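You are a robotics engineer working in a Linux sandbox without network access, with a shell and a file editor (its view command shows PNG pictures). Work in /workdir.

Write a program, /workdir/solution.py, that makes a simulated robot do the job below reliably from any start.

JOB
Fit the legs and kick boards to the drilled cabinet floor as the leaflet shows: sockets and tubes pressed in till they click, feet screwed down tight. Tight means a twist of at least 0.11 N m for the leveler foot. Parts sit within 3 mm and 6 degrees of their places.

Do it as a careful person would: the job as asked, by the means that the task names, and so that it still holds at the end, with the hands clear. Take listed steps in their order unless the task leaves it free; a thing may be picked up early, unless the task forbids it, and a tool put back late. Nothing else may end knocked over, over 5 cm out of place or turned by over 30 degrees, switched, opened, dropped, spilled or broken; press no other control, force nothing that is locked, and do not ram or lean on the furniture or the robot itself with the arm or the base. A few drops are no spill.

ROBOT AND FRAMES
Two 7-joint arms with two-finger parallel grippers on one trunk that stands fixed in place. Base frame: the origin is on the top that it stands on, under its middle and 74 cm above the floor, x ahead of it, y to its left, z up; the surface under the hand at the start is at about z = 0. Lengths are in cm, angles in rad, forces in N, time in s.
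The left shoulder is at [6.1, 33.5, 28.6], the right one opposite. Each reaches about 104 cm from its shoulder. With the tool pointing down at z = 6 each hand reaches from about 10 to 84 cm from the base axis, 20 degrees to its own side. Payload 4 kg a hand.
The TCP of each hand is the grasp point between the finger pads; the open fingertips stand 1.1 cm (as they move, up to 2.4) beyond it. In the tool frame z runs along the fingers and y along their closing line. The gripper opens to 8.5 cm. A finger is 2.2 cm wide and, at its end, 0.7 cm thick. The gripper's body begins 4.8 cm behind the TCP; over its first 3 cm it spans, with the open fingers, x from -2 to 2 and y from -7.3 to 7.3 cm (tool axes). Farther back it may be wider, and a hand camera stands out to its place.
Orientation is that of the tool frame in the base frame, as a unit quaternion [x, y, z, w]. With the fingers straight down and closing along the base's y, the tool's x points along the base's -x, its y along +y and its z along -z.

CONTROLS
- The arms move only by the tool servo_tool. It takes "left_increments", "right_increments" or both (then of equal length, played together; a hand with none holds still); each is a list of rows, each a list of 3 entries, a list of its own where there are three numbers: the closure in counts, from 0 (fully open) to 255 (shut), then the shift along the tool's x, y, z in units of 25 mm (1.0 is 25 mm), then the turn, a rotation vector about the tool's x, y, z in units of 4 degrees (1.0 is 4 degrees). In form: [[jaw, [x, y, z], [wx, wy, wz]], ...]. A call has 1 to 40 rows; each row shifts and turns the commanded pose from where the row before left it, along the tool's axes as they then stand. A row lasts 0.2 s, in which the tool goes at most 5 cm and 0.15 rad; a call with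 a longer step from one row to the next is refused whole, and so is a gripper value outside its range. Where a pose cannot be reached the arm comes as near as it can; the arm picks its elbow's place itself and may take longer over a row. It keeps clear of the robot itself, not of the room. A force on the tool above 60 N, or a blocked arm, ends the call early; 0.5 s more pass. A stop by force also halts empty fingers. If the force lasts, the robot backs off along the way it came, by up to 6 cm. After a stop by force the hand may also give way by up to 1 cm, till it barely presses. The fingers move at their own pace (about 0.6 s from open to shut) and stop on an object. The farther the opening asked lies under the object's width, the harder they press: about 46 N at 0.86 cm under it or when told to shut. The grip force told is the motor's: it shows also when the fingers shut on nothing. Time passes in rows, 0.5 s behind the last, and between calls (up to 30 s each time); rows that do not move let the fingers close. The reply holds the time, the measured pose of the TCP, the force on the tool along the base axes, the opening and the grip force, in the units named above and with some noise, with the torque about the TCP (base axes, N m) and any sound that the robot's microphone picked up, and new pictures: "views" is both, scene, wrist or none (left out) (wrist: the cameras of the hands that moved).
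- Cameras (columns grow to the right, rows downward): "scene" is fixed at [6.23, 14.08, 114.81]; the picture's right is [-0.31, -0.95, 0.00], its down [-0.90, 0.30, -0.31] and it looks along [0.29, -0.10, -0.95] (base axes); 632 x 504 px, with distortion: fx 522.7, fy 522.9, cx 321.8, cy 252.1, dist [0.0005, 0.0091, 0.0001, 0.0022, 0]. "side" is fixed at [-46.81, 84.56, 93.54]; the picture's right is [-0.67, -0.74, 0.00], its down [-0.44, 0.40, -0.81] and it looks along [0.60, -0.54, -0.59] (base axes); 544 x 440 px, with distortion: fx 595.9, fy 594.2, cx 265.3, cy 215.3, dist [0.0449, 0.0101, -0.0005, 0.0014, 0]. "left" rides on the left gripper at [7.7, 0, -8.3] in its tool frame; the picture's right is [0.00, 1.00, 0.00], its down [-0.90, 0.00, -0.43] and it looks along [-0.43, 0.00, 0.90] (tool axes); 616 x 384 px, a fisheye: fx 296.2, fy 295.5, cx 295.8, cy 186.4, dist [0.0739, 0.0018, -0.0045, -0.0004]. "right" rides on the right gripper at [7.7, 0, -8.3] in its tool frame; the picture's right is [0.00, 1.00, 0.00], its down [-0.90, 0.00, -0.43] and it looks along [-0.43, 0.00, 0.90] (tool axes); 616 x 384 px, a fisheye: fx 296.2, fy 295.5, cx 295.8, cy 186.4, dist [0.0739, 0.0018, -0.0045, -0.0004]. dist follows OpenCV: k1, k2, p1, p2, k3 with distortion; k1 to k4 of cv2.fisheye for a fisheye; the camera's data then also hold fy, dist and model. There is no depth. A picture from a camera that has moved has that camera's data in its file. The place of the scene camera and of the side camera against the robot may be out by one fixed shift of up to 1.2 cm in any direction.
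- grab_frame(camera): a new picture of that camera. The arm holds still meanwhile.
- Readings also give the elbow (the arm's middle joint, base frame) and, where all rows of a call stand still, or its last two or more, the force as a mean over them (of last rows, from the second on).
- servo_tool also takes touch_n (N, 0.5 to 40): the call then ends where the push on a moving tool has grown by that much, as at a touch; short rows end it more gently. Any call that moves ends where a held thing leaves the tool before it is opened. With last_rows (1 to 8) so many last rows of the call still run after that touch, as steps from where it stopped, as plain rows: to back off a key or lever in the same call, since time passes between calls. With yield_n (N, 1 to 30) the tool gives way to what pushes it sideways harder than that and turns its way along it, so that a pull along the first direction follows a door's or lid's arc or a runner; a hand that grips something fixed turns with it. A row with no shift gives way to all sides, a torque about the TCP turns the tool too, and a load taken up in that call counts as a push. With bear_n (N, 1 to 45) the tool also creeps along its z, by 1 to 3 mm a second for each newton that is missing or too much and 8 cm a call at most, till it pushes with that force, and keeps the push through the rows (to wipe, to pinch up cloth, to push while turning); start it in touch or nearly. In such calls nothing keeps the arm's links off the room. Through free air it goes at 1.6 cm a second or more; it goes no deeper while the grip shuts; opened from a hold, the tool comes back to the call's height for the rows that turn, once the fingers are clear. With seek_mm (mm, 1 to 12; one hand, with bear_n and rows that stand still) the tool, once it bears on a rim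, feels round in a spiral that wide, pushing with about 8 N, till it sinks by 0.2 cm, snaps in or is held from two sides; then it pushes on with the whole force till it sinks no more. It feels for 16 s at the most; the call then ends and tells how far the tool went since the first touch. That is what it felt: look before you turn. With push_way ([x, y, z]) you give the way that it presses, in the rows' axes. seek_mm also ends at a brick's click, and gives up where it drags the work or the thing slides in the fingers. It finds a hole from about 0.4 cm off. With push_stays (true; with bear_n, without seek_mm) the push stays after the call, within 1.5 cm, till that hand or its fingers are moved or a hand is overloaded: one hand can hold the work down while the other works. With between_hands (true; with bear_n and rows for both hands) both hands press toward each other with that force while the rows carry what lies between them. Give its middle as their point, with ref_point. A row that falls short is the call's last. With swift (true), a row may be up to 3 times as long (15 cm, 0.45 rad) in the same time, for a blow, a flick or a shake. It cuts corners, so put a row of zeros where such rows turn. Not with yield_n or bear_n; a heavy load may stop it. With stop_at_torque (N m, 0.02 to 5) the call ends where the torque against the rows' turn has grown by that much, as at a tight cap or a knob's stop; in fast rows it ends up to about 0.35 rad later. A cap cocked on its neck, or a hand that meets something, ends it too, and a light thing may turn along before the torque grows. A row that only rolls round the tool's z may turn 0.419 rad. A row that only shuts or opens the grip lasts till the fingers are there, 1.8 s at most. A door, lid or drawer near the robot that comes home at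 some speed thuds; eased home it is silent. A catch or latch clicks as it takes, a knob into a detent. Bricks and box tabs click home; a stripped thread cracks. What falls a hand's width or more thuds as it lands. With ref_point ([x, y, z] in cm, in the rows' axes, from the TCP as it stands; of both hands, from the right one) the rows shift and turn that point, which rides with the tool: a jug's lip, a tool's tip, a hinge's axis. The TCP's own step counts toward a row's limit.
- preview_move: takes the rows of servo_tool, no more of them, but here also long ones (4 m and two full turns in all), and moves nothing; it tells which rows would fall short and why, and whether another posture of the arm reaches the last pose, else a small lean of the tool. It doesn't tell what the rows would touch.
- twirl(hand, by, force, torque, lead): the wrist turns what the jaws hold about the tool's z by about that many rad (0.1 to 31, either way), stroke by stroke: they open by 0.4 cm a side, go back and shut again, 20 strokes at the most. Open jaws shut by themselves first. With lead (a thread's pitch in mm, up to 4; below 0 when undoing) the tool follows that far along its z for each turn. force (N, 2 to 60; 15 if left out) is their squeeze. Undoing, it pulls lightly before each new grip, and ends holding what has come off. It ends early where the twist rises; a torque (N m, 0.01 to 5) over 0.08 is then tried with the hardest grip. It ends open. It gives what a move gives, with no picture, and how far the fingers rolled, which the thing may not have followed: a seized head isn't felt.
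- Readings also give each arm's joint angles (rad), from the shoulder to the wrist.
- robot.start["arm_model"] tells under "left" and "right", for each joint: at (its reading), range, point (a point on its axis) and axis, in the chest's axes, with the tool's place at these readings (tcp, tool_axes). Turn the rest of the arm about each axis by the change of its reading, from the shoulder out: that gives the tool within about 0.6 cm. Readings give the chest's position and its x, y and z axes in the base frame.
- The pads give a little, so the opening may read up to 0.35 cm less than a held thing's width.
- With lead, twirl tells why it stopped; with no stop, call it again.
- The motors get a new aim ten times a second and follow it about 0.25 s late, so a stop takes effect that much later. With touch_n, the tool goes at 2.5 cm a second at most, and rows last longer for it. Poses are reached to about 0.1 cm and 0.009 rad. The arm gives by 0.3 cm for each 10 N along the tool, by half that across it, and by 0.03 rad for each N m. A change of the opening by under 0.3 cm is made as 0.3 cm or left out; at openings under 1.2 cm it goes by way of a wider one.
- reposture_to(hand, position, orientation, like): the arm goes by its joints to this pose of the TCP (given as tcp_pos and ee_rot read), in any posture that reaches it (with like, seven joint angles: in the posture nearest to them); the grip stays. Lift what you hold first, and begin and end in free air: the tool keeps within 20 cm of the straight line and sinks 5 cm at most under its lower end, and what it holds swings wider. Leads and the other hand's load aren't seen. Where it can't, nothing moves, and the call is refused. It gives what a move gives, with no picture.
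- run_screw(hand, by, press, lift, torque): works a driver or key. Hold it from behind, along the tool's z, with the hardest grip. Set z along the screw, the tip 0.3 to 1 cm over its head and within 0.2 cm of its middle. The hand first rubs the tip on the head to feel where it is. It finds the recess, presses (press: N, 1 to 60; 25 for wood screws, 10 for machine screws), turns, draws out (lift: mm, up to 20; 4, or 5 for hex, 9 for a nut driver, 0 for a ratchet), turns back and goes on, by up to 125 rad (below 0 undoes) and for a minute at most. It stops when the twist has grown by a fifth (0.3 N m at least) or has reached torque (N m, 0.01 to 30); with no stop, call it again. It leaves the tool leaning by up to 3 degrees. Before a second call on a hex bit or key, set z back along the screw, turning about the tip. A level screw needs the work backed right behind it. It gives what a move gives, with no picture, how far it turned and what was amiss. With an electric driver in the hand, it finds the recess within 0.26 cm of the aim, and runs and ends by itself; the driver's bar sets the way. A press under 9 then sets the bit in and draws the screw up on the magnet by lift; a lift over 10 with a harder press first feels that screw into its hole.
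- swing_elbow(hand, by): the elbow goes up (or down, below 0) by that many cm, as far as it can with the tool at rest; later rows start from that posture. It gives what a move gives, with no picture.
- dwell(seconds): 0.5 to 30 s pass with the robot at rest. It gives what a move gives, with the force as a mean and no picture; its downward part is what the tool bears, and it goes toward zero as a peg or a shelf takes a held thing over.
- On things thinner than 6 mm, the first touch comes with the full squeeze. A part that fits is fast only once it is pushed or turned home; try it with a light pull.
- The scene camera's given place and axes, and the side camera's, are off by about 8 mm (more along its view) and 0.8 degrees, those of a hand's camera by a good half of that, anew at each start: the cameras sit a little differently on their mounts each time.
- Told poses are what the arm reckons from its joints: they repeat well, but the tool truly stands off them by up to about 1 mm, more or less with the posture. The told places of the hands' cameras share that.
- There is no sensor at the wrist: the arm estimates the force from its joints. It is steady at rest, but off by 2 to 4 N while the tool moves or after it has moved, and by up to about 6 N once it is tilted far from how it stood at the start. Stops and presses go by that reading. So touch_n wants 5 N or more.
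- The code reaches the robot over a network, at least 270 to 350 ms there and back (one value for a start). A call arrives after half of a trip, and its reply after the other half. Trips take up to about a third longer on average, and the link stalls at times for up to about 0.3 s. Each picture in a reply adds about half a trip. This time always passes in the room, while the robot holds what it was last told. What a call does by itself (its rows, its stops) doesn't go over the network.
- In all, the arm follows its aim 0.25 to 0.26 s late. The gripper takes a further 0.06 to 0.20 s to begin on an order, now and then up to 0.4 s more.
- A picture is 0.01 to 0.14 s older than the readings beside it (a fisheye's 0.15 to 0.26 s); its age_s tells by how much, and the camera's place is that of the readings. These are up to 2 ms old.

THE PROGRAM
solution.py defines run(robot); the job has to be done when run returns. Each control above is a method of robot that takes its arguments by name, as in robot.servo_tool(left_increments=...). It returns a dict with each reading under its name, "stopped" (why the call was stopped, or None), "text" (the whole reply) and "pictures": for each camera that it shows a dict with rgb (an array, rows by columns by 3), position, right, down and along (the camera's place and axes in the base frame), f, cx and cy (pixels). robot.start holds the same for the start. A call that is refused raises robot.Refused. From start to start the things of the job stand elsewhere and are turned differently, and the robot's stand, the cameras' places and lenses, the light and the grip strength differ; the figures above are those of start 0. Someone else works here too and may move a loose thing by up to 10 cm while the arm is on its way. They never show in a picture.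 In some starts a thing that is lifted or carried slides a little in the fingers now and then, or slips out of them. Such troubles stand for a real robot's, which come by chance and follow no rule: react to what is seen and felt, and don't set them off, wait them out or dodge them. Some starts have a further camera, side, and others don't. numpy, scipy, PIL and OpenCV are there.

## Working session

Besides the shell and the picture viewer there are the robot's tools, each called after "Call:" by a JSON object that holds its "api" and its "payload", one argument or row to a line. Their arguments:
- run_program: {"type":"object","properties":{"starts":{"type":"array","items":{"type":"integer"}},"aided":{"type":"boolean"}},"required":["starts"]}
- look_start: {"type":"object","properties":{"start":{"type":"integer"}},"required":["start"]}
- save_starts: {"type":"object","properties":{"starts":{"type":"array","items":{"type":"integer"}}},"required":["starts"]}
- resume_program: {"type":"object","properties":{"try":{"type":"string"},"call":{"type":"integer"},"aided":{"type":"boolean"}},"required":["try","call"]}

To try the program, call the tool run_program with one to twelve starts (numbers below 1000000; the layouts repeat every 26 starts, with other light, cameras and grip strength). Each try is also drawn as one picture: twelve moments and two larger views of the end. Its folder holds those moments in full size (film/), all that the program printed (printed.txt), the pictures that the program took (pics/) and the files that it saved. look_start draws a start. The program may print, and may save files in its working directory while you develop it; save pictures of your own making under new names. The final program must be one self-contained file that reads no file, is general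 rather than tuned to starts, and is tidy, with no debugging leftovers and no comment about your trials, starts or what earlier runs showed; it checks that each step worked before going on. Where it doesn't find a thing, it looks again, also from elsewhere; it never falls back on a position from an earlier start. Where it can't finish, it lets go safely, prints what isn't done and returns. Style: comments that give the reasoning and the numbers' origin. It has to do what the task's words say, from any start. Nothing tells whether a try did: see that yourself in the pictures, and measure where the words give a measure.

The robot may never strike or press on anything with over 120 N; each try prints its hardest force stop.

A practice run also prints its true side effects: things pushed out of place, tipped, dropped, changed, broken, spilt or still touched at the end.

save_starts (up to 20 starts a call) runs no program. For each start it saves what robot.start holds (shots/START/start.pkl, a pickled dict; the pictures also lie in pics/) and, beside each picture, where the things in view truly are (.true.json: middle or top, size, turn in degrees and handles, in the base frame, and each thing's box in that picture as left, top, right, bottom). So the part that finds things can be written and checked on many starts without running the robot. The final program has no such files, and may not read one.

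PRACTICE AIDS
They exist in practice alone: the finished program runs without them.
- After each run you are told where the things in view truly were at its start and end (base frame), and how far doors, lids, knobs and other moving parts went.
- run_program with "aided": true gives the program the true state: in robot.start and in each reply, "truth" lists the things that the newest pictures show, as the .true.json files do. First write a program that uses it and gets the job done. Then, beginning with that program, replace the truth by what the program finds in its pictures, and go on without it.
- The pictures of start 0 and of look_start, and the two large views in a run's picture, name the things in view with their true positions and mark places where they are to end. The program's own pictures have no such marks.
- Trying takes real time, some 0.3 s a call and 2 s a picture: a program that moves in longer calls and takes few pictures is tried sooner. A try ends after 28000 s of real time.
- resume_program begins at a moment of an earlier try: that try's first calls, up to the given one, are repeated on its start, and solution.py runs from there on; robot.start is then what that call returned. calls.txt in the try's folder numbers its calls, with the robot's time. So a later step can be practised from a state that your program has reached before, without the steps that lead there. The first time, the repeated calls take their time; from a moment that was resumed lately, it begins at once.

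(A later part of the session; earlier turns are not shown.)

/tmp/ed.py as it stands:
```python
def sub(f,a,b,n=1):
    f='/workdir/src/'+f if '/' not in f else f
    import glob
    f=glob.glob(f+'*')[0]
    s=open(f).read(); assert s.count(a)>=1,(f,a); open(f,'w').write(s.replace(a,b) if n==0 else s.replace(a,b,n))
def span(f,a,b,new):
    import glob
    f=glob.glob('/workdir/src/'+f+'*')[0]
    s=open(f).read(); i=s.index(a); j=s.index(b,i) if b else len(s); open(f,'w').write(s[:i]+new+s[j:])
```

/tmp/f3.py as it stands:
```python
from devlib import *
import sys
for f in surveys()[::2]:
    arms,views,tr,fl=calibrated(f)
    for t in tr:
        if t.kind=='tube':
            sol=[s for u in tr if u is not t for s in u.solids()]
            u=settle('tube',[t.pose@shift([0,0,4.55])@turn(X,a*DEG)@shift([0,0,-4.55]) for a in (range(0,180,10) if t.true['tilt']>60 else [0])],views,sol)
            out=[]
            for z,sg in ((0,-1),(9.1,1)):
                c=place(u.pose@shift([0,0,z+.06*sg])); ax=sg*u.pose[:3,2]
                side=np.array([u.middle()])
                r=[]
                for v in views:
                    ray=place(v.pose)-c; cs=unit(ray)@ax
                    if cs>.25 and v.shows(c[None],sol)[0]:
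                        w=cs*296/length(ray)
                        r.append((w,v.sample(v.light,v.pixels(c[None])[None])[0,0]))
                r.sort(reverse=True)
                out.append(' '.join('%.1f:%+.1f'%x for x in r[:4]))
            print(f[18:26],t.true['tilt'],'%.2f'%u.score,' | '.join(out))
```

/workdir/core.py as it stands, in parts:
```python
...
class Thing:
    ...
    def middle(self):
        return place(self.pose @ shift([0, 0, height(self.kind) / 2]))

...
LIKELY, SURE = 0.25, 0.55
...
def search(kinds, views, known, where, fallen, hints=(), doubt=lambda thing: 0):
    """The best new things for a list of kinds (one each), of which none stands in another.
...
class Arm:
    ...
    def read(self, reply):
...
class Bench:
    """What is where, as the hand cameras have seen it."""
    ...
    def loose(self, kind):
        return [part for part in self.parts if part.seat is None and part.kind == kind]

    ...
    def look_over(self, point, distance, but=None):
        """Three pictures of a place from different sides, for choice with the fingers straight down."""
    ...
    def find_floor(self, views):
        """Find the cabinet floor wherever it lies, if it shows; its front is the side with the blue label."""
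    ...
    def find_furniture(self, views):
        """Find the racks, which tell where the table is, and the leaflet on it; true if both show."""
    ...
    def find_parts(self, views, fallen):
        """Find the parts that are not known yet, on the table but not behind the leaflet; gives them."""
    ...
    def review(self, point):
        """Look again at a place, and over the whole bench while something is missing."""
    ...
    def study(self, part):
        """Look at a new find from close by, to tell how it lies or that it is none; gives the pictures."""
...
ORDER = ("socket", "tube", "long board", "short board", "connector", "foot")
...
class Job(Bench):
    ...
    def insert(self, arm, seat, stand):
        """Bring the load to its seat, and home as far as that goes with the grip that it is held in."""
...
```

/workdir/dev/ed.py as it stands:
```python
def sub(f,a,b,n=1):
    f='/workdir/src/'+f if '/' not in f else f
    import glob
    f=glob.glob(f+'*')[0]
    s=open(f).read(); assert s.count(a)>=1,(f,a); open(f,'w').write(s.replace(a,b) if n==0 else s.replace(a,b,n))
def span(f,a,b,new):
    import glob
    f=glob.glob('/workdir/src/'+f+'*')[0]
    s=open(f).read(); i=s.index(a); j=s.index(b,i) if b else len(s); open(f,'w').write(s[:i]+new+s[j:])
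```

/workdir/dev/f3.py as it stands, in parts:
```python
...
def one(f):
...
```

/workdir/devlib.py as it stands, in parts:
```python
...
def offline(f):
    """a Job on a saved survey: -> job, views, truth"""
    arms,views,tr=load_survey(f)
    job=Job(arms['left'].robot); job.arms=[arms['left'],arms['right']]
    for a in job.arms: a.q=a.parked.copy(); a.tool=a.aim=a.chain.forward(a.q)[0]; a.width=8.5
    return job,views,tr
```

Call:
{"api": "run_program", "payload": {
  "starts": [0,2,7,9,13,16],
  "aided": true
}}

```text
start 0: the program ran to its end; ended at 135 s after 38 calls; force stops 0; side effects: none; picture: runs/020_start0/film.png
truly, at the start (base frame, cm): drilled cabinet floor middle [26.2, 2.4, 0.9], turned 88.0 degrees; long kick board middle [35.4, 45.5, 4.5], turned -36.0 degrees; short kick board middle [37.5, 30.2, 4.5], turned 180.0 degrees; corner connector middle [36.9, 23.9, 4.5], turned -124.0 degrees; leveler socket middle [25.3, -22.6, 2.2], turned 46.0 degrees; leveler socket middle [35.7, -42.6, 2.1], turned 89.0 degrees; leveler socket middle [41.8, -19.5, 2.3], turned -90.0 degrees; leveler socket middle [50.4, -19.5, 2.3], turned -90.0 degrees; leveler tube middle [5.1, -20.8, 1.4], turned -64.0 degrees; leveler tube middle [45.8, 0.3, 1.4], turned 138.0 degrees; leveler tube middle [45.9, -41.3, 1.4], turned -36.0 degrees; leveler tube middle [53.8, -31.4, 4.6], turned 49.0 degrees; leveler foot middle [55.0, -39.9, 1.7], turned -106.0 degrees; leveler foot middle [45.2, -30.8, 1.7], turned 144.0 degrees; leveler foot middle [8.2, -10.1, 1.7], turned -164.0 degrees; leveler foot middle [24.5, -47.3, 1.7], turned 69.0 degrees
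truly, at the end (base frame, cm): drilled cabinet floor middle [26.2, 2.4, 0.9], turned 88.0 degrees; long kick board middle [35.4, 45.5, 4.5], turned -36.0 degrees; short kick board middle [37.5, 30.2, 4.5], turned 180.0 degrees; corner connector middle [36.9, 23.9, 4.5], turned -124.0 degrees; leveler socket middle [25.3, -22.6, 2.2], turned 46.0 degrees; leveler socket middle [35.7, -42.6, 2.1], turned 89.0 degrees; leveler socket middle [41.8, -19.5, 2.3], turned -90.0 degrees; leveler socket middle [50.4, -19.5, 2.3], turned -90.0 degrees; leveler tube middle [5.1, -20.8, 1.4], turned -64.0 degrees; leveler tube middle [45.8, 0.3, 1.4], turned 138.0 degrees; leveler tube middle [45.9, -41.3, 1.4], turned -36.0 degrees; leveler tube middle [53.8, -31.4, 4.6], turned 49.0 degrees; leveler foot middle [55.0, -39.9, 1.7], turned -106.0 degrees; leveler foot middle [45.2, -30.8, 1.7], turned 144.0 degrees; leveler foot middle [8.2, -10.1, 1.7], turned -164.0 degrees; leveler foot middle [24.5, -47.3, 1.7], turned 69.0 degrees
~~~~~^^^^^^^^^^^^^^^^^^^^^^^^^^^^^^^^^^^^^^^^^^^^^^^^^^^^^^^^^^^^^^^^
  File "/workdir/core.py", line 849, in search
    found += [resolve(thing, views, solids, fallen) for thing in firsts[:kinds.count(kind) + 5] if thing.score > 0.08]
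              ~~~~~~~^^^^^^^^^^^^^^^^^^^^^^^^^^^^^^
  File "/workdir/core.py", line 807, in resolve
    for _ in range(2 if thing.kind == "connector" else thing.score < SURE or anew):      # which is nearly square
             ~~~~~^^^^^^^^^^^^^^^^^^^^^^^^^^^^^^^^^^^^^^^^^^^^^^^^^^^^^^^^^^^^^^^^
TypeError: 'numpy.bool' object cannot be interpreted as an integer

t 133.9 calls 38 cpu 9

start 2: the program ran to its end; ended at 118 s after 38 calls; force stops 0; side effects: none; picture: runs/020_start2/film.png
truly, at the start (base frame, cm): drilled cabinet floor middle [37.1, 7.9, 0.9], turned 177.0 degrees; long kick board middle [28.8, 47.8, 4.5], turned 3.0 degrees; short kick board middle [35.8, 29.9, 4.5], turned -10.0 degrees; corner connector middle [15.8, -10.3, 4.5], turned -8.0 degrees; leveler socket middle [18.4, -17.9, 2.1], turned -141.0 degrees; leveler socket middle [13.3, 14.3, 2.1], turned -91.0 degrees; leveler socket middle [41.8, -19.5, 2.3], turned -90.0 degrees; leveler socket middle [47.7, -42.8, 2.1], turned -64.0 degrees; leveler tube middle [36.5, -13.1, 1.4], turned 136.0 degrees; leveler tube middle [26.5, -14.3, 1.4], turned -159.0 degrees; leveler tube middle [33.2, -27.5, 4.6], turned -5.0 degrees; leveler tube middle [22.1, -41.4, 1.4], turned -137.0 degrees; leveler foot middle [18.6, -30.2, 1.7], turned -120.0 degrees; leveler foot middle [41.0, -31.2, 1.7], turned 163.0 degrees; leveler foot middle [52.5, -24.0, 1.7], turned 71.0 degrees; leveler foot middle [39.2, -38.5, 1.8], turned 2.0 degrees
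truly, at the end (base frame, cm): drilled cabinet floor middle [37.1, 7.9, 0.9], turned 177.0 degrees; long kick board middle [28.8, 47.8, 4.5], turned 3.0 degrees; short kick board middle [35.8, 29.9, 4.5], turned -10.0 degrees; corner connector middle [15.8, -10.3, 4.5], turned -8.0 degrees; leveler socket middle [18.4, -17.9, 2.1], turned -141.0 degrees; leveler socket middle [13.3, 14.3, 2.1], turned -91.0 degrees; leveler socket middle [41.8, -19.5, 2.3], turned -90.0 degrees; leveler socket middle [47.7, -42.8, 2.1], turned -64.0 degrees; leveler tube middle [36.5, -13.1, 1.4], turned 136.0 degrees; leveler tube middle [26.5, -14.3, 1.4], turned -159.0 degrees; leveler tube middle [33.2, -27.5, 4.6], turned -5.0 degrees; leveler tube middle [22.1, -41.4, 1.4], turned -137.0 degrees; leveler foot middle [18.6, -30.2, 1.7], turned -120.0 degrees; leveler foot middle [41.0, -31.2, 1.7], turned 163.0 degrees; leveler foot middle [52.5, -24.0, 1.7], turned 71.0 degrees; leveler foot middle [39.2, -38.5, 1.8], turned 2.0 degrees
~~~~~^^^^^^^^^^^^^^^^^^^^^^^^^^^^^^^^^^^^^^^^^^^^^^^^^^^^^^^^^^^^^^^^
  File "/workdir/core.py", line 849, in search
    found += [resolve(thing, views, solids, fallen) for thing in firsts[:kinds.count(kind) + 5] if thing.score > 0.08]
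              ~~~~~~~^^^^^^^^^^^^^^^^^^^^^^^^^^^^^^
  File "/workdir/core.py", line 807, in resolve
    for _ in range(2 if thing.kind == "connector" else thing.score < SURE or anew):      # which is nearly square
             ~~~~~^^^^^^^^^^^^^^^^^^^^^^^^^^^^^^^^^^^^^^^^^^^^^^^^^^^^^^^^^^^^^^^^
TypeError: 'numpy.bool' object cannot be interpreted as an integer

t 117.3 calls 38 cpu 9

start 7: the program ran to its end; ended at 122 s after 38 calls; force stops 0; side effects: none; picture: runs/020_start7/film.png
truly, at the start (base frame, cm): drilled cabinet floor middle [29.0, -7.0, 0.9], turned -2.0 degrees; long kick board middle [31.9, 37.0, 4.5], turned -143.0 degrees; short kick board middle [37.5, 20.2, 4.5], turned 180.0 degrees; corner connector middle [43.7, 12.8, 4.5], turned 17.0 degrees; leveler socket middle [30.7, -57.2, 2.1], turned 167.0 degrees; leveler socket middle [33.2, -29.5, 2.3], turned -90.0 degrees; leveler socket middle [41.8, -29.5, 2.3], turned -90.0 degrees; leveler socket middle [50.4, -29.5, 2.3], turned -90.0 degrees; leveler tube middle [18.9, -36.0, 1.4], turned 56.0 degrees; leveler tube middle [20.4, -41.7, 4.6], turned 92.0 degrees; leveler tube middle [16.9, -28.1, 1.4], turned 134.0 degrees; leveler tube middle [50.4, -37.5, 4.6], turned -90.0 degrees; leveler foot middle [55.2, -57.2, 1.7], turned -114.0 degrees; leveler foot middle [33.4, -40.8, 1.7], turned -65.0 degrees; leveler foot middle [44.5, -55.4, 1.7], turned 62.0 degrees; leveler foot middle [50.4, -45.0, 1.9], turned -90.0 degrees
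truly, at the end (base frame, cm): drilled cabinet floor middle [29.0, -7.0, 0.9], turned -2.0 degrees; long kick board middle [31.9, 37.0, 4.5], turned -143.0 degrees; short kick board middle [37.5, 20.2, 4.5], turned 180.0 degrees; corner connector middle [43.7, 12.8, 4.5], turned 17.0 degrees; leveler socket middle [30.7, -57.2, 2.1], turned 167.0 degrees; leveler socket middle [33.2, -29.5, 2.3], turned -90.0 degrees; leveler socket middle [41.8, -29.5, 2.3], turned -90.0 degrees; leveler socket middle [50.4, -29.5, 2.3], turned -90.0 degrees; leveler tube middle [18.9, -36.0, 1.4], turned 56.0 degrees; leveler tube middle [20.4, -41.7, 4.6], turned 92.0 degrees; leveler tube middle [16.9, -28.1, 1.4], turned 134.0 degrees; leveler tube middle [50.4, -37.5, 4.6], turned -90.0 degrees; leveler foot middle [55.2, -57.2, 1.7], turned -114.0 degrees; leveler foot middle [33.4, -40.8, 1.7], turned -65.0 degrees; leveler foot middle [44.5, -55.4, 1.7], turned 62.0 degrees; leveler foot middle [50.4, -45.0, 1.9], turned -90.0 degrees
~~~~~^^^^^^^^^^^^^^^^^^^^^^^^^^^^^^^^^^^^^^^^^^^^^^^^^^^^^^^^^^^^^^^^
  File "/workdir/core.py", line 849, in search
    found += [resolve(thing, views, solids, fallen) for thing in firsts[:kinds.count(kind) + 5] if thing.score > 0.08]
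              ~~~~~~~^^^^^^^^^^^^^^^^^^^^^^^^^^^^^^
  File "/workdir/core.py", line 807, in resolve
    for _ in range(2 if thing.kind == "connector" else thing.score < SURE or anew):      # which is nearly square
             ~~~~~^^^^^^^^^^^^^^^^^^^^^^^^^^^^^^^^^^^^^^^^^^^^^^^^^^^^^^^^^^^^^^^^
TypeError: 'numpy.bool' object cannot be interpreted as an integer

t 120.8 calls 38 cpu 9

start 9: the program ran to its end; ended at 132 s after 37 calls; force stops 0; side effects: none; picture: runs/020_start9/film.png
truly, at the start (base frame, cm): drilled cabinet floor middle [32.2, 21.4, 0.9], turned -79.0 degrees; long kick board middle [32.5, 54.7, 4.5], turned 180.0 degrees; short kick board middle [32.5, 45.2, 4.5], turned 180.0 degrees; corner connector middle [8.4, 16.4, 4.5], turned 133.0 degrees; leveler socket middle [19.6, -4.5, 2.3], turned -90.0 degrees; leveler socket middle [5.1, -14.5, 2.1], turned -91.0 degrees; leveler socket middle [36.8, -4.5, 2.3], turned -90.0 degrees; leveler socket middle [45.4, -4.5, 2.3], turned -90.0 degrees; leveler tube middle [28.7, -8.5, 4.6], turned 103.0 degrees; leveler tube middle [49.2, -26.3, 1.4], turned -52.0 degrees; leveler tube middle [35.5, -29.7, 1.4], turned 173.0 degrees; leveler tube middle [45.4, -12.5, 4.6], turned -90.0 degrees; leveler foot middle [12.4, -23.0, 1.7], turned -165.0 degrees; leveler foot middle [8.8, 6.1, 1.7], turned -45.0 degrees; leveler foot middle [29.7, -16.2, 1.7], turned -133.0 degrees; leveler foot middle [24.3, -32.8, 1.7], turned -101.0 degrees
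truly, at the end (base frame, cm): drilled cabinet floor middle [32.2, 21.4, 0.9], turned -79.0 degrees; long kick board middle [32.5, 54.7, 4.5], turned 180.0 degrees; short kick board middle [32.5, 45.2, 4.5], turned 180.0 degrees; corner connector middle [8.4, 16.4, 4.5], turned 133.0 degrees; leveler socket middle [19.6, -4.5, 2.3], turned -90.0 degrees; leveler socket middle [5.1, -14.5, 2.1], turned -91.0 degrees; leveler socket middle [36.8, -4.5, 2.3], turned -90.0 degrees; leveler socket middle [45.4, -4.5, 2.3], turned -90.0 degrees; leveler tube middle [28.7, -8.5, 4.6], turned 103.0 degrees; leveler tube middle [49.2, -26.3, 1.4], turned -52.0 degrees; leveler tube middle [35.5, -29.7, 1.4], turned 173.0 degrees; leveler tube middle [45.4, -12.5, 4.6], turned -90.0 degrees; leveler foot middle [12.4, -23.0, 1.7], turned -165.0 degrees; leveler foot middle [8.8, 6.1, 1.7], turned -45.0 degrees; leveler foot middle [29.7, -16.2, 1.7], turned -133.0 degrees; leveler foot middle [24.3, -32.8, 1.7], turned -101.0 degrees
~~~~~^^^^^^^^^^^^^^^^^^^^^^^^^^^^^^^^^^^^^^^^^^^^^^^^^^^^^^^^^^^^^^^^
  File "/workdir/core.py", line 849, in search
    found += [resolve(thing, views, solids, fallen) for thing in firsts[:kinds.count(kind) + 5] if thing.score > 0.08]
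              ~~~~~~~^^^^^^^^^^^^^^^^^^^^^^^^^^^^^^
  File "/workdir/core.py", line 807, in resolve
    for _ in range(2 if thing.kind == "connector" else thing.score < SURE or anew):      # which is nearly square
             ~~~~~^^^^^^^^^^^^^^^^^^^^^^^^^^^^^^^^^^^^^^^^^^^^^^^^^^^^^^^^^^^^^^^^
TypeError: 'numpy.bool' object cannot be interpreted as an integer

t 131.7 calls 37 cpu 8

start 13: the program ran to its end; ended at 121 s after 38 calls; force stops 0; side effects: none; picture: runs/020_start13/film.png
truly, at the start (base frame, cm): drilled cabinet floor middle [38.3, -7.8, 0.9], turned -91.0 degrees; long kick board middle [37.5, 29.7, 4.5], turned 180.0 degrees; short kick board middle [37.5, 20.2, 4.5], turned 180.0 degrees; corner connector middle [32.0, 11.8, 4.5], turned 76.0 degrees; leveler socket middle [12.6, -50.2, 2.1], turned 133.0 degrees; leveler socket middle [11.5, -8.6, 2.1], turned 132.0 degrees; leveler socket middle [33.2, -38.2, 2.3], turned 47.0 degrees; leveler socket middle [50.4, -29.5, 2.3], turned -90.0 degrees; leveler tube middle [17.6, -38.3, 1.4], turned 54.0 degrees; leveler tube middle [11.2, -20.0, 1.4], turned 66.0 degrees; leveler tube middle [19.0, -22.9, 1.4], turned -111.0 degrees; leveler tube middle [46.4, -55.8, 1.4], turned 174.0 degrees; leveler foot middle [26.2, -52.0, 1.7], turned -14.0 degrees; leveler foot middle [24.6, -37.4, 1.7], turned -24.0 degrees; leveler foot middle [55.4, -40.4, 1.7], turned 160.0 degrees; leveler foot middle [36.5, -51.2, 1.7], turned -176.0 degrees
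truly, at the end (base frame, cm): drilled cabinet floor middle [38.3, -7.8, 0.9], turned -91.0 degrees; long kick board middle [37.5, 29.7, 4.5], turned 180.0 degrees; short kick board middle [37.5, 20.2, 4.5], turned 180.0 degrees; corner connector middle [32.0, 11.8, 4.5], turned 76.0 degrees; leveler socket middle [12.6, -50.2, 2.1], turned 133.0 degrees; leveler socket middle [11.5, -8.6, 2.1], turned 132.0 degrees; leveler socket middle [33.2, -38.2, 2.3], turned 47.0 degrees; leveler socket middle [50.4, -29.5, 2.3], turned -90.0 degrees; leveler tube middle [17.6, -38.3, 1.4], turned 54.0 degrees; leveler tube middle [11.2, -20.0, 1.4], turned 66.0 degrees; leveler tube middle [19.0, -22.9, 1.4], turned -111.0 degrees; leveler tube middle [46.4, -55.8, 1.4], turned 174.0 degrees; leveler foot middle [26.2, -52.0, 1.7], turned -14.0 degrees; leveler foot middle [24.6, -37.4, 1.7], turned -24.0 degrees; leveler foot middle [55.4, -40.4, 1.7], turned 160.0 degrees; leveler foot middle [36.5, -51.2, 1.7], turned -176.0 degrees
~~~~~^^^^^^^^^^^^^^^^^^^^^^^^^^^^^^^^^^^^^^^^^^^^^^^^^^^^^^^^^^^^^^^^
  File "/workdir/core.py", line 849, in search
    found += [resolve(thing, views, solids, fallen) for thing in firsts[:kinds.count(kind) + 5] if thing.score > 0.08]
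              ~~~~~~~^^^^^^^^^^^^^^^^^^^^^^^^^^^^^^
  File "/workdir/core.py", line 807, in resolve
    for _ in range(2 if thing.kind == "connector" else thing.score < SURE or anew):      # which is nearly square
             ~~~~~^^^^^^^^^^^^^^^^^^^^^^^^^^^^^^^^^^^^^^^^^^^^^^^^^^^^^^^^^^^^^^^^
TypeError: 'numpy.bool' object cannot be interpreted as an integer

t 120.2 calls 38 cpu 9

start 16: the program ran to its end; ended at 134 s after 39 calls; force stops 0; side effects: none; picture: runs/020_start16/film.png
truly, at the start (base frame, cm): drilled cabinet floor middle [37.5, 13.1, 0.9], turned 87.0 degrees; long kick board middle [37.4, 59.5, 4.5], turned -162.0 degrees; short kick board middle [37.5, 40.2, 4.5], turned 180.0 degrees; corner connector middle [47.4, 33.0, 4.5], turned 1.0 degrees; leveler socket middle [8.7, -15.1, 2.1], turned 35.0 degrees; leveler socket middle [33.2, -9.5, 2.3], turned -90.0 degrees; leveler socket middle [41.8, -9.5, 2.3], turned -90.0 degrees; leveler socket middle [50.4, -9.5, 2.3], turned -90.0 degrees; leveler tube middle [11.3, 2.7, 1.4], turned 144.0 degrees; leveler tube middle [15.6, 17.6, 1.4], turned 147.0 degrees; leveler tube middle [56.5, -20.1, 1.5], turned -1.0 degrees; leveler tube middle [54.3, -28.5, 1.4], turned -103.0 degrees; leveler foot middle [19.5, -25.3, 1.7], turned 1.0 degrees; leveler foot middle [31.8, -30.4, 1.7], turned -35.0 degrees; leveler foot middle [20.6, -7.0, 1.7], turned -156.0 degrees; leveler foot middle [41.0, -31.8, 1.7], turned 30.0 degrees
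truly, at the end (base frame, cm): drilled cabinet floor middle [37.5, 13.1, 0.9], turned 87.0 degrees; long kick board middle [37.4, 59.5, 4.5], turned -162.0 degrees; short kick board middle [37.5, 40.2, 4.5], turned 180.0 degrees; corner connector middle [47.4, 33.0, 4.5], turned 1.0 degrees; leveler socket middle [8.7, -15.1, 2.1], turned 35.0 degrees; leveler socket middle [33.2, -9.5, 2.3], turned -90.0 degrees; leveler socket middle [41.8, -9.5, 2.3], turned -90.0 degrees; leveler socket middle [50.4, -9.5, 2.3], turned -90.0 degrees; leveler tube middle [11.3, 2.7, 1.4], turned 144.0 degrees; leveler tube middle [15.6, 17.6, 1.4], turned 147.0 degrees; leveler tube middle [56.5, -20.1, 1.5], turned -1.0 degrees; leveler tube middle [54.3, -28.5, 1.4], turned -103.0 degrees; leveler foot middle [19.5, -25.3, 1.7], turned 1.0 degrees; leveler foot middle [31.8, -30.4, 1.7], turned -35.0 degrees; leveler foot middle [20.6, -7.0, 1.7], turned -156.0 degrees; leveler foot middle [41.0, -31.8, 1.7], turned 30.0 degrees
~~~~~^^^^^^^^^^^^^^^^^^^^^^^^^^^^^^^^^^^^^^^^^^^^^^^^^^^^^^^^^^^^^^^^
  File "/workdir/core.py", line 849, in search
    found += [resolve(thing, views, solids, fallen) for thing in firsts[:kinds.count(kind) + 5] if thing.score > 0.08]
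              ~~~~~~~^^^^^^^^^^^^^^^^^^^^^^^^^^^^^^
  File "/workdir/core.py", line 807, in resolve
    for _ in range(2 if thing.kind == "connector" else thing.score < SURE or anew):      # which is nearly square
             ~~~~~^^^^^^^^^^^^^^^^^^^^^^^^^^^^^^^^^^^^^^^^^^^^^^^^^^^^^^^^^^^^^^^^
TypeError: 'numpy.bool' object cannot be interpreted as an integer

t 133.4 calls 39 cpu 9
```

```bash
cd /workdir && cat > /tmp/e.py <<'EOF'
exec(open('/workdir/dev/ed.py').read())
sub('p3','''    for _ in range(2 if thing.kind == "connector" else thing.score < SURE or anew):      # which is nearly square
''','''    # The connector is nearly square, and its best variant may itself be only a step toward the right one.
    for _ in range(2 if thing.kind == "connector" else 1 if anew or thing.score < SURE else 0):
''')
EOF
python3 /tmp/e.py; ./build.sh; cat dev/f3.py | head -30; cat > dev/smoke.py <<'EOF'
# offline smoke test: a kinematic robot that shows the saved survey pictures nearest to its camera
import sys; sys.path.insert(0,'/workdir')
import os; os.makedirs('/tmp/smoke',exist_ok=True); os.chdir('/tmp/smoke')
from devlib import *
import builtins, ast
src=open('/workdir/core.py').read(); tree=ast.parse(src)
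names={n.id for n in ast.walk(tree) if isinstance(n,ast.Name) and isinstance(n.ctx,ast.Store)}|{a.arg for n in ast.walk(tree) if isinstance(n,ast.arguments) for a in n.args+n.kwonlyargs+[x for x in (n.vararg,n.kwarg) if x]}|{n.name for n in ast.walk(tree) if isinstance(n,ast.ExceptHandler)}|{n.name for n in ast.walk(tree) if isinstance(n,ast.FunctionDef)}|set(vars(core))|set(dir(builtins))
print('undefined',{n.id for n in ast.walk(tree) if isinstance(n,ast.Name)}-names)
attrs={n.attr for n in ast.walk(tree) if isinstance(n,ast.Attribute) and isinstance(n.value,ast.Name) and n.value.id in('self','arm','part','planner')}
known={n.attr for n in ast.walk(tree) if isinstance(n,ast.Attribute) and isinstance(n.ctx,ast.Store)}|{a for c in (Job,Arm,Thing,Planner,View,Chain,Solid) for a in dir(c)}
print('unknown attrs',attrs-known)
used={n.id for n in ast.walk(tree) if isinstance(n,ast.Name) and isinstance(n.ctx,ast.Load)}|{n.attr for n in ast.walk(tree) if isinstance(n,ast.Attribute)}
print('unused',[n.name for n in ast.walk(tree) if isinstance(n,ast.FunctionDef) and n.name not in used and not n.name.startswith('__')],'long lines',sum(len(l)>120 for l in src.split('\n')))
job,views,tr=offline(int(sys.argv[1]) if sys.argv[1:] else 0)
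job.find_floor(views); job.find_furniture(views); job.find_parts(views,False); print(len(job.parts))
job.look_from=lambda arms,cams:[views[len(cams)%len(views)]]
for a in job.arms: a.fingers=lambda o:None
gone=[job.loose(k)[0] for k in ORDER]; job.parts=[p for p in job.parts if p not in gone]; job.focus=gone[0]
job.look_over=lambda *a:(Bench.look_over(job,*a),list(views))[1]
job.review(gone[0].middle()); print([(p.kind,round(p.score,2)) for p in job.parts[-6:]],len(job.parts))
EOF
time python3 dev/smoke.py
```

```text
# finder on all saved surveys; saves the worlds
import sys; sys.path.insert(0,'/workdir')
from devlib import *
import time, multiprocessing as mp, os
os.environ['OMP_NUM_THREADS']='1'; cv2.setNumThreads(1)
def one(f):
    n=int(f.split('start')[1].split('/')[0]); t=time.process_time()
    job,views,tr=offline(f)
    out=f'{n} (L{n%26}) '
    if not job.find_floor(views): return out+'NO FLOOR'
    if not job.find_furniture(views): out+='NO FURNITURE %s '%(job.racks and job.racks.score); return out
    out+='racks %.2f leaf %.2f '%(job.racks.score,job.leaflet.score)
    for fallen in (False,True): job.find_parts(views,fallen)
    T=[t for t in tr if t.kind=='floor'][0]; out+='floor %.2f %.1f '%(length(place(T.pose)-place(job.floor.pose)),heading(inv(T.pose)@job.floor.pose)/DEG)
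    out+='n=%d min %.2f '%(len(job.parts),min(p.score for p in job.parts))
    for p in job.parts:
        u=min([u for u in tr if u.kind==p.kind],key=lambda u:length(u.middle()-p.middle()))
        d=length(u.middle()-p.middle()); a=0 if p.kind in ROUND else abs(heading(inv(u.pose)@p.pose))/DEG
        dt=abs(p.tilt()-u.true['tilt']) if p.kind!='tube' or p.tilt()<135 else abs(180-p.tilt()-u.true['tilt'])
        if d>0.7 or a>8 or dt>10: out+='[%s %s d %.1f yaw %.0f tilt %.0f/%s sc %.2f] '%(p.kind,p.middle().round(1),d,a,p.tilt(),u.true['tilt'],p.score)
    job.robot=None
    for a in job.arms: a.robot=None
    pickle.dump(job,open(f'/workdir/v/job{n%26}.pkl','wb'))
    return out+'%.0fs'%(time.process_time()-t)
if __name__=='__main__':
    fs=[f for f in surveys() if len(sys.argv)<2 or f.split('start')[1].split('/')[0] in sys.argv[1:]]
    with mp.Pool(2) as P:
        for r in P.imap(one,fs): print(r,flush=True)
undefined set()
unknown attrs set()
unused [] long lines 7
15
[('long board', np.float64(0.63)), ('short board', np.float64(0.53)), ('foot', np.float64(0.79)), ('socket', np.float64(0.75)), ('tube', np.float64(0.72)), ('connector', np.float64(0.65))] 15
real	1m7.684s
user	1m7.007s
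sys	0m0.166s
```

Call:
{"api": "run_program", "payload": {
  "starts": [0,2,7,9,13,16],
  "aided": true
}}

```text
start 0: the program ran to its end; ended at 2427 s after 659 calls; force stops 0; side effects: none; picture: runs/021_start0/film.png
truly, at the start (base frame, cm): drilled cabinet floor middle [26.2, 2.4, 0.9], turned 88.0 degrees; long kick board middle [35.4, 45.5, 4.5], turned -36.0 degrees; short kick board middle [37.5, 30.2, 4.5], turned 180.0 degrees; corner connector middle [36.9, 23.9, 4.5], turned -124.0 degrees; leveler socket middle [25.3, -22.6, 2.2], turned 46.0 degrees; leveler socket middle [35.7, -42.6, 2.1], turned 89.0 degrees; leveler socket middle [41.8, -19.5, 2.3], turned -90.0 degrees; leveler socket middle [50.4, -19.5, 2.3], turned -90.0 degrees; leveler tube middle [5.1, -20.8, 1.4], turned -64.0 degrees; leveler tube middle [45.8, 0.3, 1.4], turned 138.0 degrees; leveler tube middle [45.9, -41.3, 1.4], turned -36.0 degrees; leveler tube middle [53.8, -31.4, 4.6], turned 49.0 degrees; leveler foot middle [55.0, -39.9, 1.7], turned -106.0 degrees; leveler foot middle [45.2, -30.8, 1.7], turned 144.0 degrees; leveler foot middle [8.2, -10.1, 1.7], turned -164.0 degrees; leveler foot middle [24.5, -47.3, 1.7], turned 69.0 degrees
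truly, at the end (base frame, cm): drilled cabinet floor middle [26.2, 2.4, 0.9], turned 88.0 degrees; long kick board middle [35.8, 18.7, 4.6], turned -29.0 degrees; short kick board middle [37.6, 29.7, 4.2], turned 180.0 degrees; corner connector middle [14.4, 9.6, 3.1], turned 0.0 degrees; leveler socket middle [24.6, -7.1, 3.9], turned 52.0 degrees; leveler socket middle [38.4, -46.1, 2.1], turned 80.0 degrees; leveler socket middle [41.7, -19.5, 2.3], turned -94.0 degrees; leveler socket middle [50.4, -19.5, 2.3], turned -90.0 degrees; leveler tube middle [5.1, -20.8, 1.4], turned -64.0 degrees; leveler tube middle [22.2, 7.0, 3.2], turned -137.0 degrees; leveler tube middle [46.5, -41.3, 1.4], turned 53.0 degrees; leveler tube middle [54.2, -31.4, 4.6], turned 39.0 degrees; leveler foot middle [64.4, -26.7, 1.7], turned 101.0 degrees; leveler foot middle [43.9, -23.8, 2.5], turned -116.0 degrees; leveler foot middle [8.2, -10.1, 1.7], turned -164.0 degrees; leveler foot middle [49.3, -66.7, 1.7], turned 154.0 degrees
Not fitted: 4 x socket, 4 x tube, 1 x long board, 1 x short board, 1 x connector, 4 x foot.
t 2426.8 calls 658 cpu 363

start 2: the program ran to its end; ended at 1783 s after 543 calls; force stops 0; side effects: none; picture: runs/021_start2/film.png
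truly, at the start (base frame, cm): drilled cabinet floor middle [37.1, 7.9, 0.9], turned 177.0 degrees; long kick board middle [28.8, 47.8, 4.5], turned 3.0 degrees; short kick board middle [35.8, 29.9, 4.5], turned -10.0 degrees; corner connector middle [15.8, -10.3, 4.5], turned -8.0 degrees; leveler socket middle [18.4, -17.9, 2.1], turned -141.0 degrees; leveler socket middle [13.3, 14.3, 2.1], turned -91.0 degrees; leveler socket middle [41.8, -19.5, 2.3], turned -90.0 degrees; leveler socket middle [47.7, -42.8, 2.1], turned -64.0 degrees; leveler tube middle [36.5, -13.1, 1.4], turned 136.0 degrees; leveler tube middle [26.5, -14.3, 1.4], turned -159.0 degrees; leveler tube middle [33.2, -27.5, 4.6], turned -5.0 degrees; leveler tube middle [22.1, -41.4, 1.4], turned -137.0 degrees; leveler foot middle [18.6, -30.2, 1.7], turned -120.0 degrees; leveler foot middle [41.0, -31.2, 1.7], turned 163.0 degrees; leveler foot middle [52.5, -24.0, 1.7], turned 71.0 degrees; leveler foot middle [39.2, -38.5, 1.8], turned 2.0 degrees
truly, at the end (base frame, cm): drilled cabinet floor middle [37.1, 7.9, 0.9], turned 177.0 degrees; long kick board middle [29.2, 48.0, 4.5], turned 3.0 degrees; short kick board middle [37.1, 18.7, 6.3], turned -11.0 degrees; corner connector middle [16.4, -3.8, 1.3], turned -8.0 degrees; leveler socket middle [19.0, -14.6, 2.1], turned -157.0 degrees; leveler socket middle [27.2, 8.6, 3.9], turned -90.0 degrees; leveler socket middle [36.5, -0.1, 3.9], turned -89.0 degrees; leveler socket middle [47.7, -42.8, 2.1], turned -61.0 degrees; leveler tube middle [36.5, -13.1, 1.4], turned 136.0 degrees; leveler tube middle [26.4, -14.0, 1.4], turned 111.0 degrees; leveler tube middle [34.1, -27.1, 4.7], turned -9.0 degrees; leveler tube middle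 [22.1, -41.4, 1.4], turned -137.0 degrees; leveler foot middle [18.1, -23.2, 1.7], turned 122.0 degrees; leveler foot middle [41.0, -31.2, 1.7], turned 163.0 degrees; leveler foot middle [49.2, -13.8, 1.7], turned 146.0 degrees; leveler foot middle [42.2, -46.4, 1.7], turned 120.0 degrees
Not fitted: 4 x socket, 4 x tube, 1 x long board, 1 x short board, 1 x connector, 4 x foot.
t 1783.0 calls 543 cpu 208

start 7: the program ran to its end; ended at 2105 s after 582 calls; force stops 0; side effects: none; picture: runs/021_start7/film.png
truly, at the start (base frame, cm): drilled cabinet floor middle [29.0, -7.0, 0.9], turned -2.0 degrees; long kick board middle [31.9, 37.0, 4.5], turned -143.0 degrees; short kick board middle [37.5, 20.2, 4.5], turned 180.0 degrees; corner connector middle [43.7, 12.8, 4.5], turned 17.0 degrees; leveler socket middle [30.7, -57.2, 2.1], turned 167.0 degrees; leveler socket middle [33.2, -29.5, 2.3], turned -90.0 degrees; leveler socket middle [41.8, -29.5, 2.3], turned -90.0 degrees; leveler socket middle [50.4, -29.5, 2.3], turned -90.0 degrees; leveler tube middle [18.9, -36.0, 1.4], turned 56.0 degrees; leveler tube middle [20.4, -41.7, 4.6], turned 92.0 degrees; leveler tube middle [16.9, -28.1, 1.4], turned 134.0 degrees; leveler tube middle [50.4, -37.5, 4.6], turned -90.0 degrees; leveler foot middle [55.2, -57.2, 1.7], turned -114.0 degrees; leveler foot middle [33.4, -40.8, 1.7], turned -65.0 degrees; leveler foot middle [44.5, -55.4, 1.7], turned 62.0 degrees; leveler foot middle [50.4, -45.0, 1.9], turned -90.0 degrees
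truly, at the end (base frame, cm): drilled cabinet floor middle [29.0, -7.0, 0.9], turned -2.0 degrees; long kick board middle [33.1, 35.1, 3.3], turned -145.0 degrees; short kick board middle [38.8, 20.2, 4.5], turned 180.0 degrees; corner connector middle [34.8, 7.7, 4.5], turned 18.0 degrees; leveler socket middle [22.2, -67.1, 2.5], turned 107.0 degrees; leveler socket middle [33.1, -29.6, 2.3], turned -89.0 degrees; leveler socket middle [41.7, -29.6, 2.3], turned -82.0 degrees; leveler socket middle [50.4, -29.5, 2.3], turned -89.0 degrees; leveler tube middle [18.9, -36.0, 1.4], turned 56.0 degrees; leveler tube middle [20.4, -41.7, 4.6], turned 92.0 degrees; leveler tube middle [39.6, -14.5, 3.2], turned 47.0 degrees; leveler tube middle [50.4, -37.5, 4.6], turned -90.0 degrees; leveler foot middle [42.7, -3.7, 3.5], turned -122.0 degrees; leveler foot middle [41.6, -22.9, 1.7], turned -169.0 degrees; leveler foot middle [45.2, -40.9, 2.6], turned 4.0 degrees; leveler foot middle [50.4, -45.0, 1.9], turned -90.0 degrees
Not fitted: 4 x socket, 4 x tube, 1 x long board, 1 x short board, 1 x connector, 4 x foot.
t 2105.2 calls 580 cpu 318

start 9: the program ran to its end; ended at 1356 s after 442 calls; force stops 0; side effects: none; picture: runs/021_start9/film.png
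truly, at the start (base frame, cm): drilled cabinet floor middle [32.2, 21.4, 0.9], turned -79.0 degrees; long kick board middle [32.5, 54.7, 4.5], turned 180.0 degrees; short kick board middle [32.5, 45.2, 4.5], turned 180.0 degrees; corner connector middle [8.4, 16.4, 4.5], turned 133.0 degrees; leveler socket middle [19.6, -4.5, 2.3], turned -90.0 degrees; leveler socket middle [5.1, -14.5, 2.1], turned -91.0 degrees; leveler socket middle [36.8, -4.5, 2.3], turned -90.0 degrees; leveler socket middle [45.4, -4.5, 2.3], turned -90.0 degrees; leveler tube middle [28.7, -8.5, 4.6], turned 103.0 degrees; leveler tube middle [49.2, -26.3, 1.4], turned -52.0 degrees; leveler tube middle [35.5, -29.7, 1.4], turned 173.0 degrees; leveler tube middle [45.4, -12.5, 4.6], turned -90.0 degrees; leveler foot middle [12.4, -23.0, 1.7], turned -165.0 degrees; leveler foot middle [8.8, 6.1, 1.7], turned -45.0 degrees; leveler foot middle [29.7, -16.2, 1.7], turned -133.0 degrees; leveler foot middle [24.3, -32.8, 1.7], turned -101.0 degrees
truly, at the end (base frame, cm): drilled cabinet floor middle [32.2, 21.4, 0.9], turned -79.0 degrees; long kick board middle [32.4, 54.7, 4.5], turned -180.0 degrees; short kick board middle [30.3, 37.2, 4.5], turned -171.0 degrees; corner connector middle [-1.8, 18.3, 1.3], turned -94.0 degrees; leveler socket middle [19.7, -4.4, 2.3], turned -101.0 degrees; leveler socket middle [5.6, -17.3, 2.1], turned -103.0 degrees; leveler socket middle [36.0, 1.3, 2.1], turned -90.0 degrees; leveler socket middle [21.1, 32.8, 3.9], turned -93.0 degrees; leveler tube middle [39.6, 17.2, 6.4], turned 100.0 degrees; leveler tube middle [40.8, 26.0, 3.2], turned 129.0 degrees; leveler tube middle [35.5, -29.7, 1.4], turned 173.0 degrees; leveler tube middle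 [45.4, -12.5, 4.6], turned -90.0 degrees; leveler foot middle [28.7, 29.3, 3.5], turned 176.0 degrees; leveler foot middle [8.8, 6.1, 1.7], turned -45.0 degrees; leveler foot middle [30.8, 0.3, 2.3], turned 133.0 degrees; leveler foot middle [24.5, -45.4, 1.7], turned 107.0 degrees
Not fitted: 4 x socket, 4 x tube, 1 x long board, 1 x short board, 1 x connector, 4 x foot.
t 1355.6 calls 442 cpu 127

start 13: the program ran to its end; ended at 1972 s after 562 calls; force stops 0; side effects: none; picture: runs/021_start13/film.png
truly, at the start (base frame, cm): drilled cabinet floor middle [38.3, -7.8, 0.9], turned -91.0 degrees; long kick board middle [37.5, 29.7, 4.5], turned 180.0 degrees; short kick board middle [37.5, 20.2, 4.5], turned 180.0 degrees; corner connector middle [32.0, 11.8, 4.5], turned 76.0 degrees; leveler socket middle [12.6, -50.2, 2.1], turned 133.0 degrees; leveler socket middle [11.5, -8.6, 2.1], turned 132.0 degrees; leveler socket middle [33.2, -38.2, 2.3], turned 47.0 degrees; leveler socket middle [50.4, -29.5, 2.3], turned -90.0 degrees; leveler tube middle [17.6, -38.3, 1.4], turned 54.0 degrees; leveler tube middle [11.2, -20.0, 1.4], turned 66.0 degrees; leveler tube middle [19.0, -22.9, 1.4], turned -111.0 degrees; leveler tube middle [46.4, -55.8, 1.4], turned 174.0 degrees; leveler foot middle [26.2, -52.0, 1.7], turned -14.0 degrees; leveler foot middle [24.6, -37.4, 1.7], turned -24.0 degrees; leveler foot middle [55.4, -40.4, 1.7], turned 160.0 degrees; leveler foot middle [36.5, -51.2, 1.7], turned -176.0 degrees
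truly, at the end (base frame, cm): drilled cabinet floor middle [38.3, -7.8, 0.9], turned -91.0 degrees; long kick board middle [39.5, -17.4, 4.3], turned 176.0 degrees; short kick board middle [31.7, 12.7, 3.7], turned -177.0 degrees; corner connector middle [43.4, -7.4, 3.0], turned 28.0 degrees; leveler socket middle [4.2, -41.5, 2.1], turned 134.0 degrees; leveler socket middle [27.9, -7.2, 4.0], turned 134.0 degrees; leveler socket middle [33.2, -38.2, 2.3], turned 47.0 degrees; leveler socket middle [45.0, -19.1, 3.9], turned -82.0 degrees; leveler tube middle [33.6, -4.4, 3.2], turned -39.0 degrees; leveler tube middle [11.2, -20.0, 1.4], turned 66.0 degrees; leveler tube middle [39.7, -20.6, 3.2], turned 156.0 degrees; leveler tube middle [46.4, -55.8, 1.4], turned 174.0 degrees; leveler foot middle [29.0, -33.8, 2.5], turned 110.0 degrees; leveler foot middle [24.2, -37.8, 1.7], turned -41.0 degrees; leveler foot middle [34.6, -16.7, 3.5], turned -120.0 degrees; leveler foot middle [27.7, -55.8, 1.7], turned 51.0 degrees
Not fitted: 4 x socket, 4 x tube, 1 x long board, 1 x short board, 1 x connector, 4 x foot.
t 1971.5 calls 562 cpu 256

start 16: the program ran to its end; ended at 1212 s after 404 calls; force stops 0; side effects: none; picture: runs/021_start16/film.png
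truly, at the start (base frame, cm): drilled cabinet floor middle [37.5, 13.1, 0.9], turned 87.0 degrees; long kick board middle [37.4, 59.5, 4.5], turned -162.0 degrees; short kick board middle [37.5, 40.2, 4.5], turned 180.0 degrees; corner connector middle [47.4, 33.0, 4.5], turned 1.0 degrees; leveler socket middle [8.7, -15.1, 2.1], turned 35.0 degrees; leveler socket middle [33.2, -9.5, 2.3], turned -90.0 degrees; leveler socket middle [41.8, -9.5, 2.3], turned -90.0 degrees; leveler socket middle [50.4, -9.5, 2.3], turned -90.0 degrees; leveler tube middle [11.3, 2.7, 1.4], turned 144.0 degrees; leveler tube middle [15.6, 17.6, 1.4], turned 147.0 degrees; leveler tube middle [56.5, -20.1, 1.5], turned -1.0 degrees; leveler tube middle [54.3, -28.5, 1.4], turned -103.0 degrees; leveler foot middle [19.5, -25.3, 1.7], turned 1.0 degrees; leveler foot middle [31.8, -30.4, 1.7], turned -35.0 degrees; leveler foot middle [20.6, -7.0, 1.7], turned -156.0 degrees; leveler foot middle [41.0, -31.8, 1.7], turned 30.0 degrees
truly, at the end (base frame, cm): drilled cabinet floor middle [37.5, 13.1, 0.9], turned 87.0 degrees; long kick board middle [37.4, 59.6, 4.5], turned -162.0 degrees; short kick board middle [32.5, 21.8, 6.3], turned 180.0 degrees; corner connector middle [53.4, 35.6, 1.3], turned 157.0 degrees; leveler socket middle [8.5, -15.1, 2.1], turned 33.0 degrees; leveler socket middle [25.1, -4.5, 2.1], turned -93.0 degrees; leveler socket middle [41.8, -9.5, 2.3], turned -90.0 degrees; leveler socket middle [50.3, -9.5, 2.3], turned -90.0 degrees; leveler tube middle [11.3, 2.7, 1.4], turned 144.0 degrees; leveler tube middle [15.4, 17.6, 1.4], turned 56.0 degrees; leveler tube middle [56.5, -20.1, 1.5], turned -1.0 degrees; leveler tube middle [54.8, -28.3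, 1.4], turned -73.0 degrees; leveler foot middle [27.3, -13.9, 2.5], turned -9.0 degrees; leveler foot middle [21.4, -37.3, 1.7], turned -81.0 degrees; leveler foot middle [8.5, -0.6, 1.7], turned -50.0 degrees; leveler foot middle [35.6, 6.7, 3.5], turned -161.0 degrees
Not fitted: 4 x socket, 4 x tube, 1 x long board, 1 x short board, 1 x connector, 4 x foot.
t 1211.9 calls 404 cpu 106
```

```bash
cd /workdir
cat > dev/d1.py <<'EOF'
# summary of drops / studies in logs
import sys,re,glob
for d in sorted(glob.glob('/workdir/runs/'+sys.argv[1]+'*')):
    L=open(d+'/log.txt').read().split('\n'); n=ok=0; bad=[]; look=0
    for l in L:
        m=re.search(r'look (\d+)',l)
        if m: look=int(m.group(1))
        n+='DROP' in l
        m=re.search(r'studied (\d) (\w+) ([a-z ]+) \[(.*?)\] tilt (\S+) sc (\S+)(?: ERR \[(.*?)\] ttilt (\S+)(?: dyaw (\S+))?)? first: .*? tilt (\S+) sc (\S+)',l)
        if m:
            err=sum(float(x)**2 for x in (m.group(7) or '9').split())**.5; t,tt=float(m.group(5)),float(m.group(8) or 0)
            dt=abs(t-tt) if m.group(3) not in('tube','connector') else min(abs(t-tt),abs(180-t-tt))
            if m.group(2)=='kept' and err<.5 and dt<8: ok+=1
            else: bad.append('   %d v%s %s %s %s err %.1f tilt %.0f/%.0f sc %s first %s'%(look,m.group(1),m.group(2)[:3],m.group(3),[round(float(x)) for x in m.group(4).split()],err,t,tt,m.group(6),m.group(11)))
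    print(d.split('/')[-1],'drops',n,'good studies',ok,'bad',len(bad)); print('\n'.join(bad[:int(sys.argv[2]) if sys.argv[2:] else 12]))
EOF
python3 dev/d1.py 021 14
```

```text
021_start0 drops 12 good studies 10 bad 11
   40 v3 REJ connector [24, 63, 2] err 54.2 tilt 90/90 sc 0.00 first 0.62
   50 v2 REJ connector [66, 22, 1] err 52.8 tilt 90/90 sc 0.12 first 0.41
   53 v3 REJ connector [67, -36, 4] err 69.7 tilt 0/90 sc 0.00 first 0.26
   64 v3 kep connector [59, 23, 1] err 46.8 tilt 90/90 sc 0.41 first 0.27
   103 v3 REJ foot [18, 8, 4] err 20.9 tilt 88/0 sc 0.15 first 0.56
   106 v3 kep socket [46, -24, 4] err 6.1 tilt 114/0 sc 0.27 first 0.26
   117 v3 kep foot [45, -24, 2] err 1.1 tilt 47/153 sc 0.46 first 0.49
   135 v3 REJ socket [12, -11, 4] err 18.6 tilt 29/0 sc 0.02 first 0.37
   160 v3 REJ socket [4, 58, 2] err 84.9 tilt 98/0 sc 0.00 first 0.89
   174 v3 REJ socket [70, -43, 2] err 31.1 tilt 110/0 sc 0.00 first 0.37
   189 v3 REJ socket [76, -36, 2] err 30.3 tilt 33/0 sc 0.01 first 0.47
021_start13 drops 11 good studies 12 bad 14
   20 v3 REJ socket [46, -27, 4] err 5.0 tilt 89/0 sc 0.01 first 0.85
   36 v3 REJ foot [61, -60, 2] err 20.4 tilt 37/0 sc 0.00 first 0.61
   47 v3 kep foot [30, -34, 2] err 1.1 tilt 51/153 sc 0.39 first 0.40
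   61 v3 REJ connector [51, -45, 4] err 38.5 tilt 0/90 sc 0.00 first 0.37
   72 v3 REJ connector [61, -27, 1] err 26.2 tilt 90/90 sc 0.24 first 0.38
   75 v3 REJ connector [59, -26, 1] err 24.5 tilt 90/90 sc 0.25 first 0.43
   93 v3 REJ connector [34, -2, 3] err 10.7 tilt 90/90 sc 0.10 first 0.28
   104 v3 REJ connector [77, -29, 2] err 39.7 tilt 84/90 sc 0.00 first 0.51
   107 v3 kep connector [50, -19, 1] err 13.2 tilt 90/90 sc 0.30 first 0.36
   114 v3 REJ foot [69, -54, 2] err 32.8 tilt 49/0 sc 0.00 first 0.48
   154 v3 REJ socket [25, -57, 2] err 20.1 tilt 98/0 sc 0.00 first 0.84
   157 v3 REJ tube [77, -33, 1] err 37.7 tilt 90/90 sc 0.00 first 0.41
   160 v3 REJ foot [77, -40, 2] err 41.7 tilt 46/0 sc 0.00 first 0.28
   180 v3 kep tube [27, -18, 1] err 13.4 tilt 90/90 sc 0.36 first 0.42
021_start16 drops 13 good studies 11 bad 3
   27 v3 kep foot [36, 7, 2] err 1.7 tilt 5/180 sc 0.68 first 0.62
   104 v3 REJ foot [67, -36, 2] err 45.2 tilt 37/152 sc 0.00 first 0.46
   115 v3 kep foot [28, -14, 2] err 1.2 tilt 49/152 sc 0.42 first 0.48
021_start2 drops 12 good studies 12 bad 9
   27 v3 REJ foot [9, -3, 2] err 28.8 tilt 95/0 sc 0.00 first 0.67
   44 v2 REJ tube [70, -15, 1] err 33.8 tilt 90/90 sc 0.02 first 0.35
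   61 v2 REJ tube [7, 31, 4] err 49.2 tilt 16/90 sc 0.04 first 0.46
   71 v3 REJ tube [65, -47, 1] err 37.1 tilt 90/17 sc 0.00 first 0.35
   82 v3 kep tube [62, -14, 5] err 25.3 tilt 1/90 sc 0.29 first 0.27
   113 v3 kep socket [27, 9, 2] err 1.5 tilt 176/0 sc 0.47 first 0.49
   130 v3 REJ tube [55, 9, 1] err 29.2 tilt 90/90 sc 0.16 first 0.32
   149 v3 REJ tube [63, 27, 5] err 47.8 tilt 8/90 sc 0.12 first 0.31
   159 v3 kep tube [24, 17, 1] err 31.1 tilt 90/90 sc 0.31 first 0.46
021_start7 drops 12 good studies 11 bad 9
   41 v3 REJ connector [45, 53, 1] err 46.6 tilt 88/0 sc 0.04 first 0.40
   51 v3 REJ connector [35, -7, 1] err 14.7 tilt 90/0 sc 0.23 first 0.34
   54 v3 REJ connector [3, -1, 2] err 33.4 tilt 90/0 sc 0.01 first 0.31
   93 v3 REJ socket [23, -67, 2] err 0.6 tilt 31/108 sc 0.24 first 0.33
   104 v3 REJ socket [23, -67, 2] err 0.8 tilt 32/108 sc 0.24 first 0.27
   119 v3 kep foot [45, -40, 2] err 1.1 tilt 49/147 sc 0.50 first 0.51
   122 v3 REJ socket [69, -54, 3] err 30.5 tilt 108/0 sc 0.00 first 0.26
   148 v3 REJ socket [68, -49, 2] err 26.3 tilt 28/0 sc 0.00 first 0.33
   159 v3 REJ socket [22, -66, 2] err 0.9 tilt 110/108 sc 0.25 first 0.36
021_start9 drops 12 good studies 9 bad 6
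   26 v3 REJ foot [61, -28, 2] err 37.4 tilt 84/0 sc 0.00 first 0.60
   37 v3 kep foot [30, 0, 1] err 1.0 tilt 2/161 sc 0.45 first 0.56
   58 v3 REJ socket [59, 57, 2] err 44.2 tilt 98/29 sc 0.00 first 0.86
   91 v3 REJ foot [40, 6, 2] err 10.5 tilt 41/162 sc 0.00 first 0.26
   101 v3 kep foot [23, 32, 2] err 29.1 tilt 47/0 sc 0.32 first 0.37
   129 v3 kep foot [29, 29, 2] err 1.7 tilt 3/180 sc 0.54 first 0.65
```

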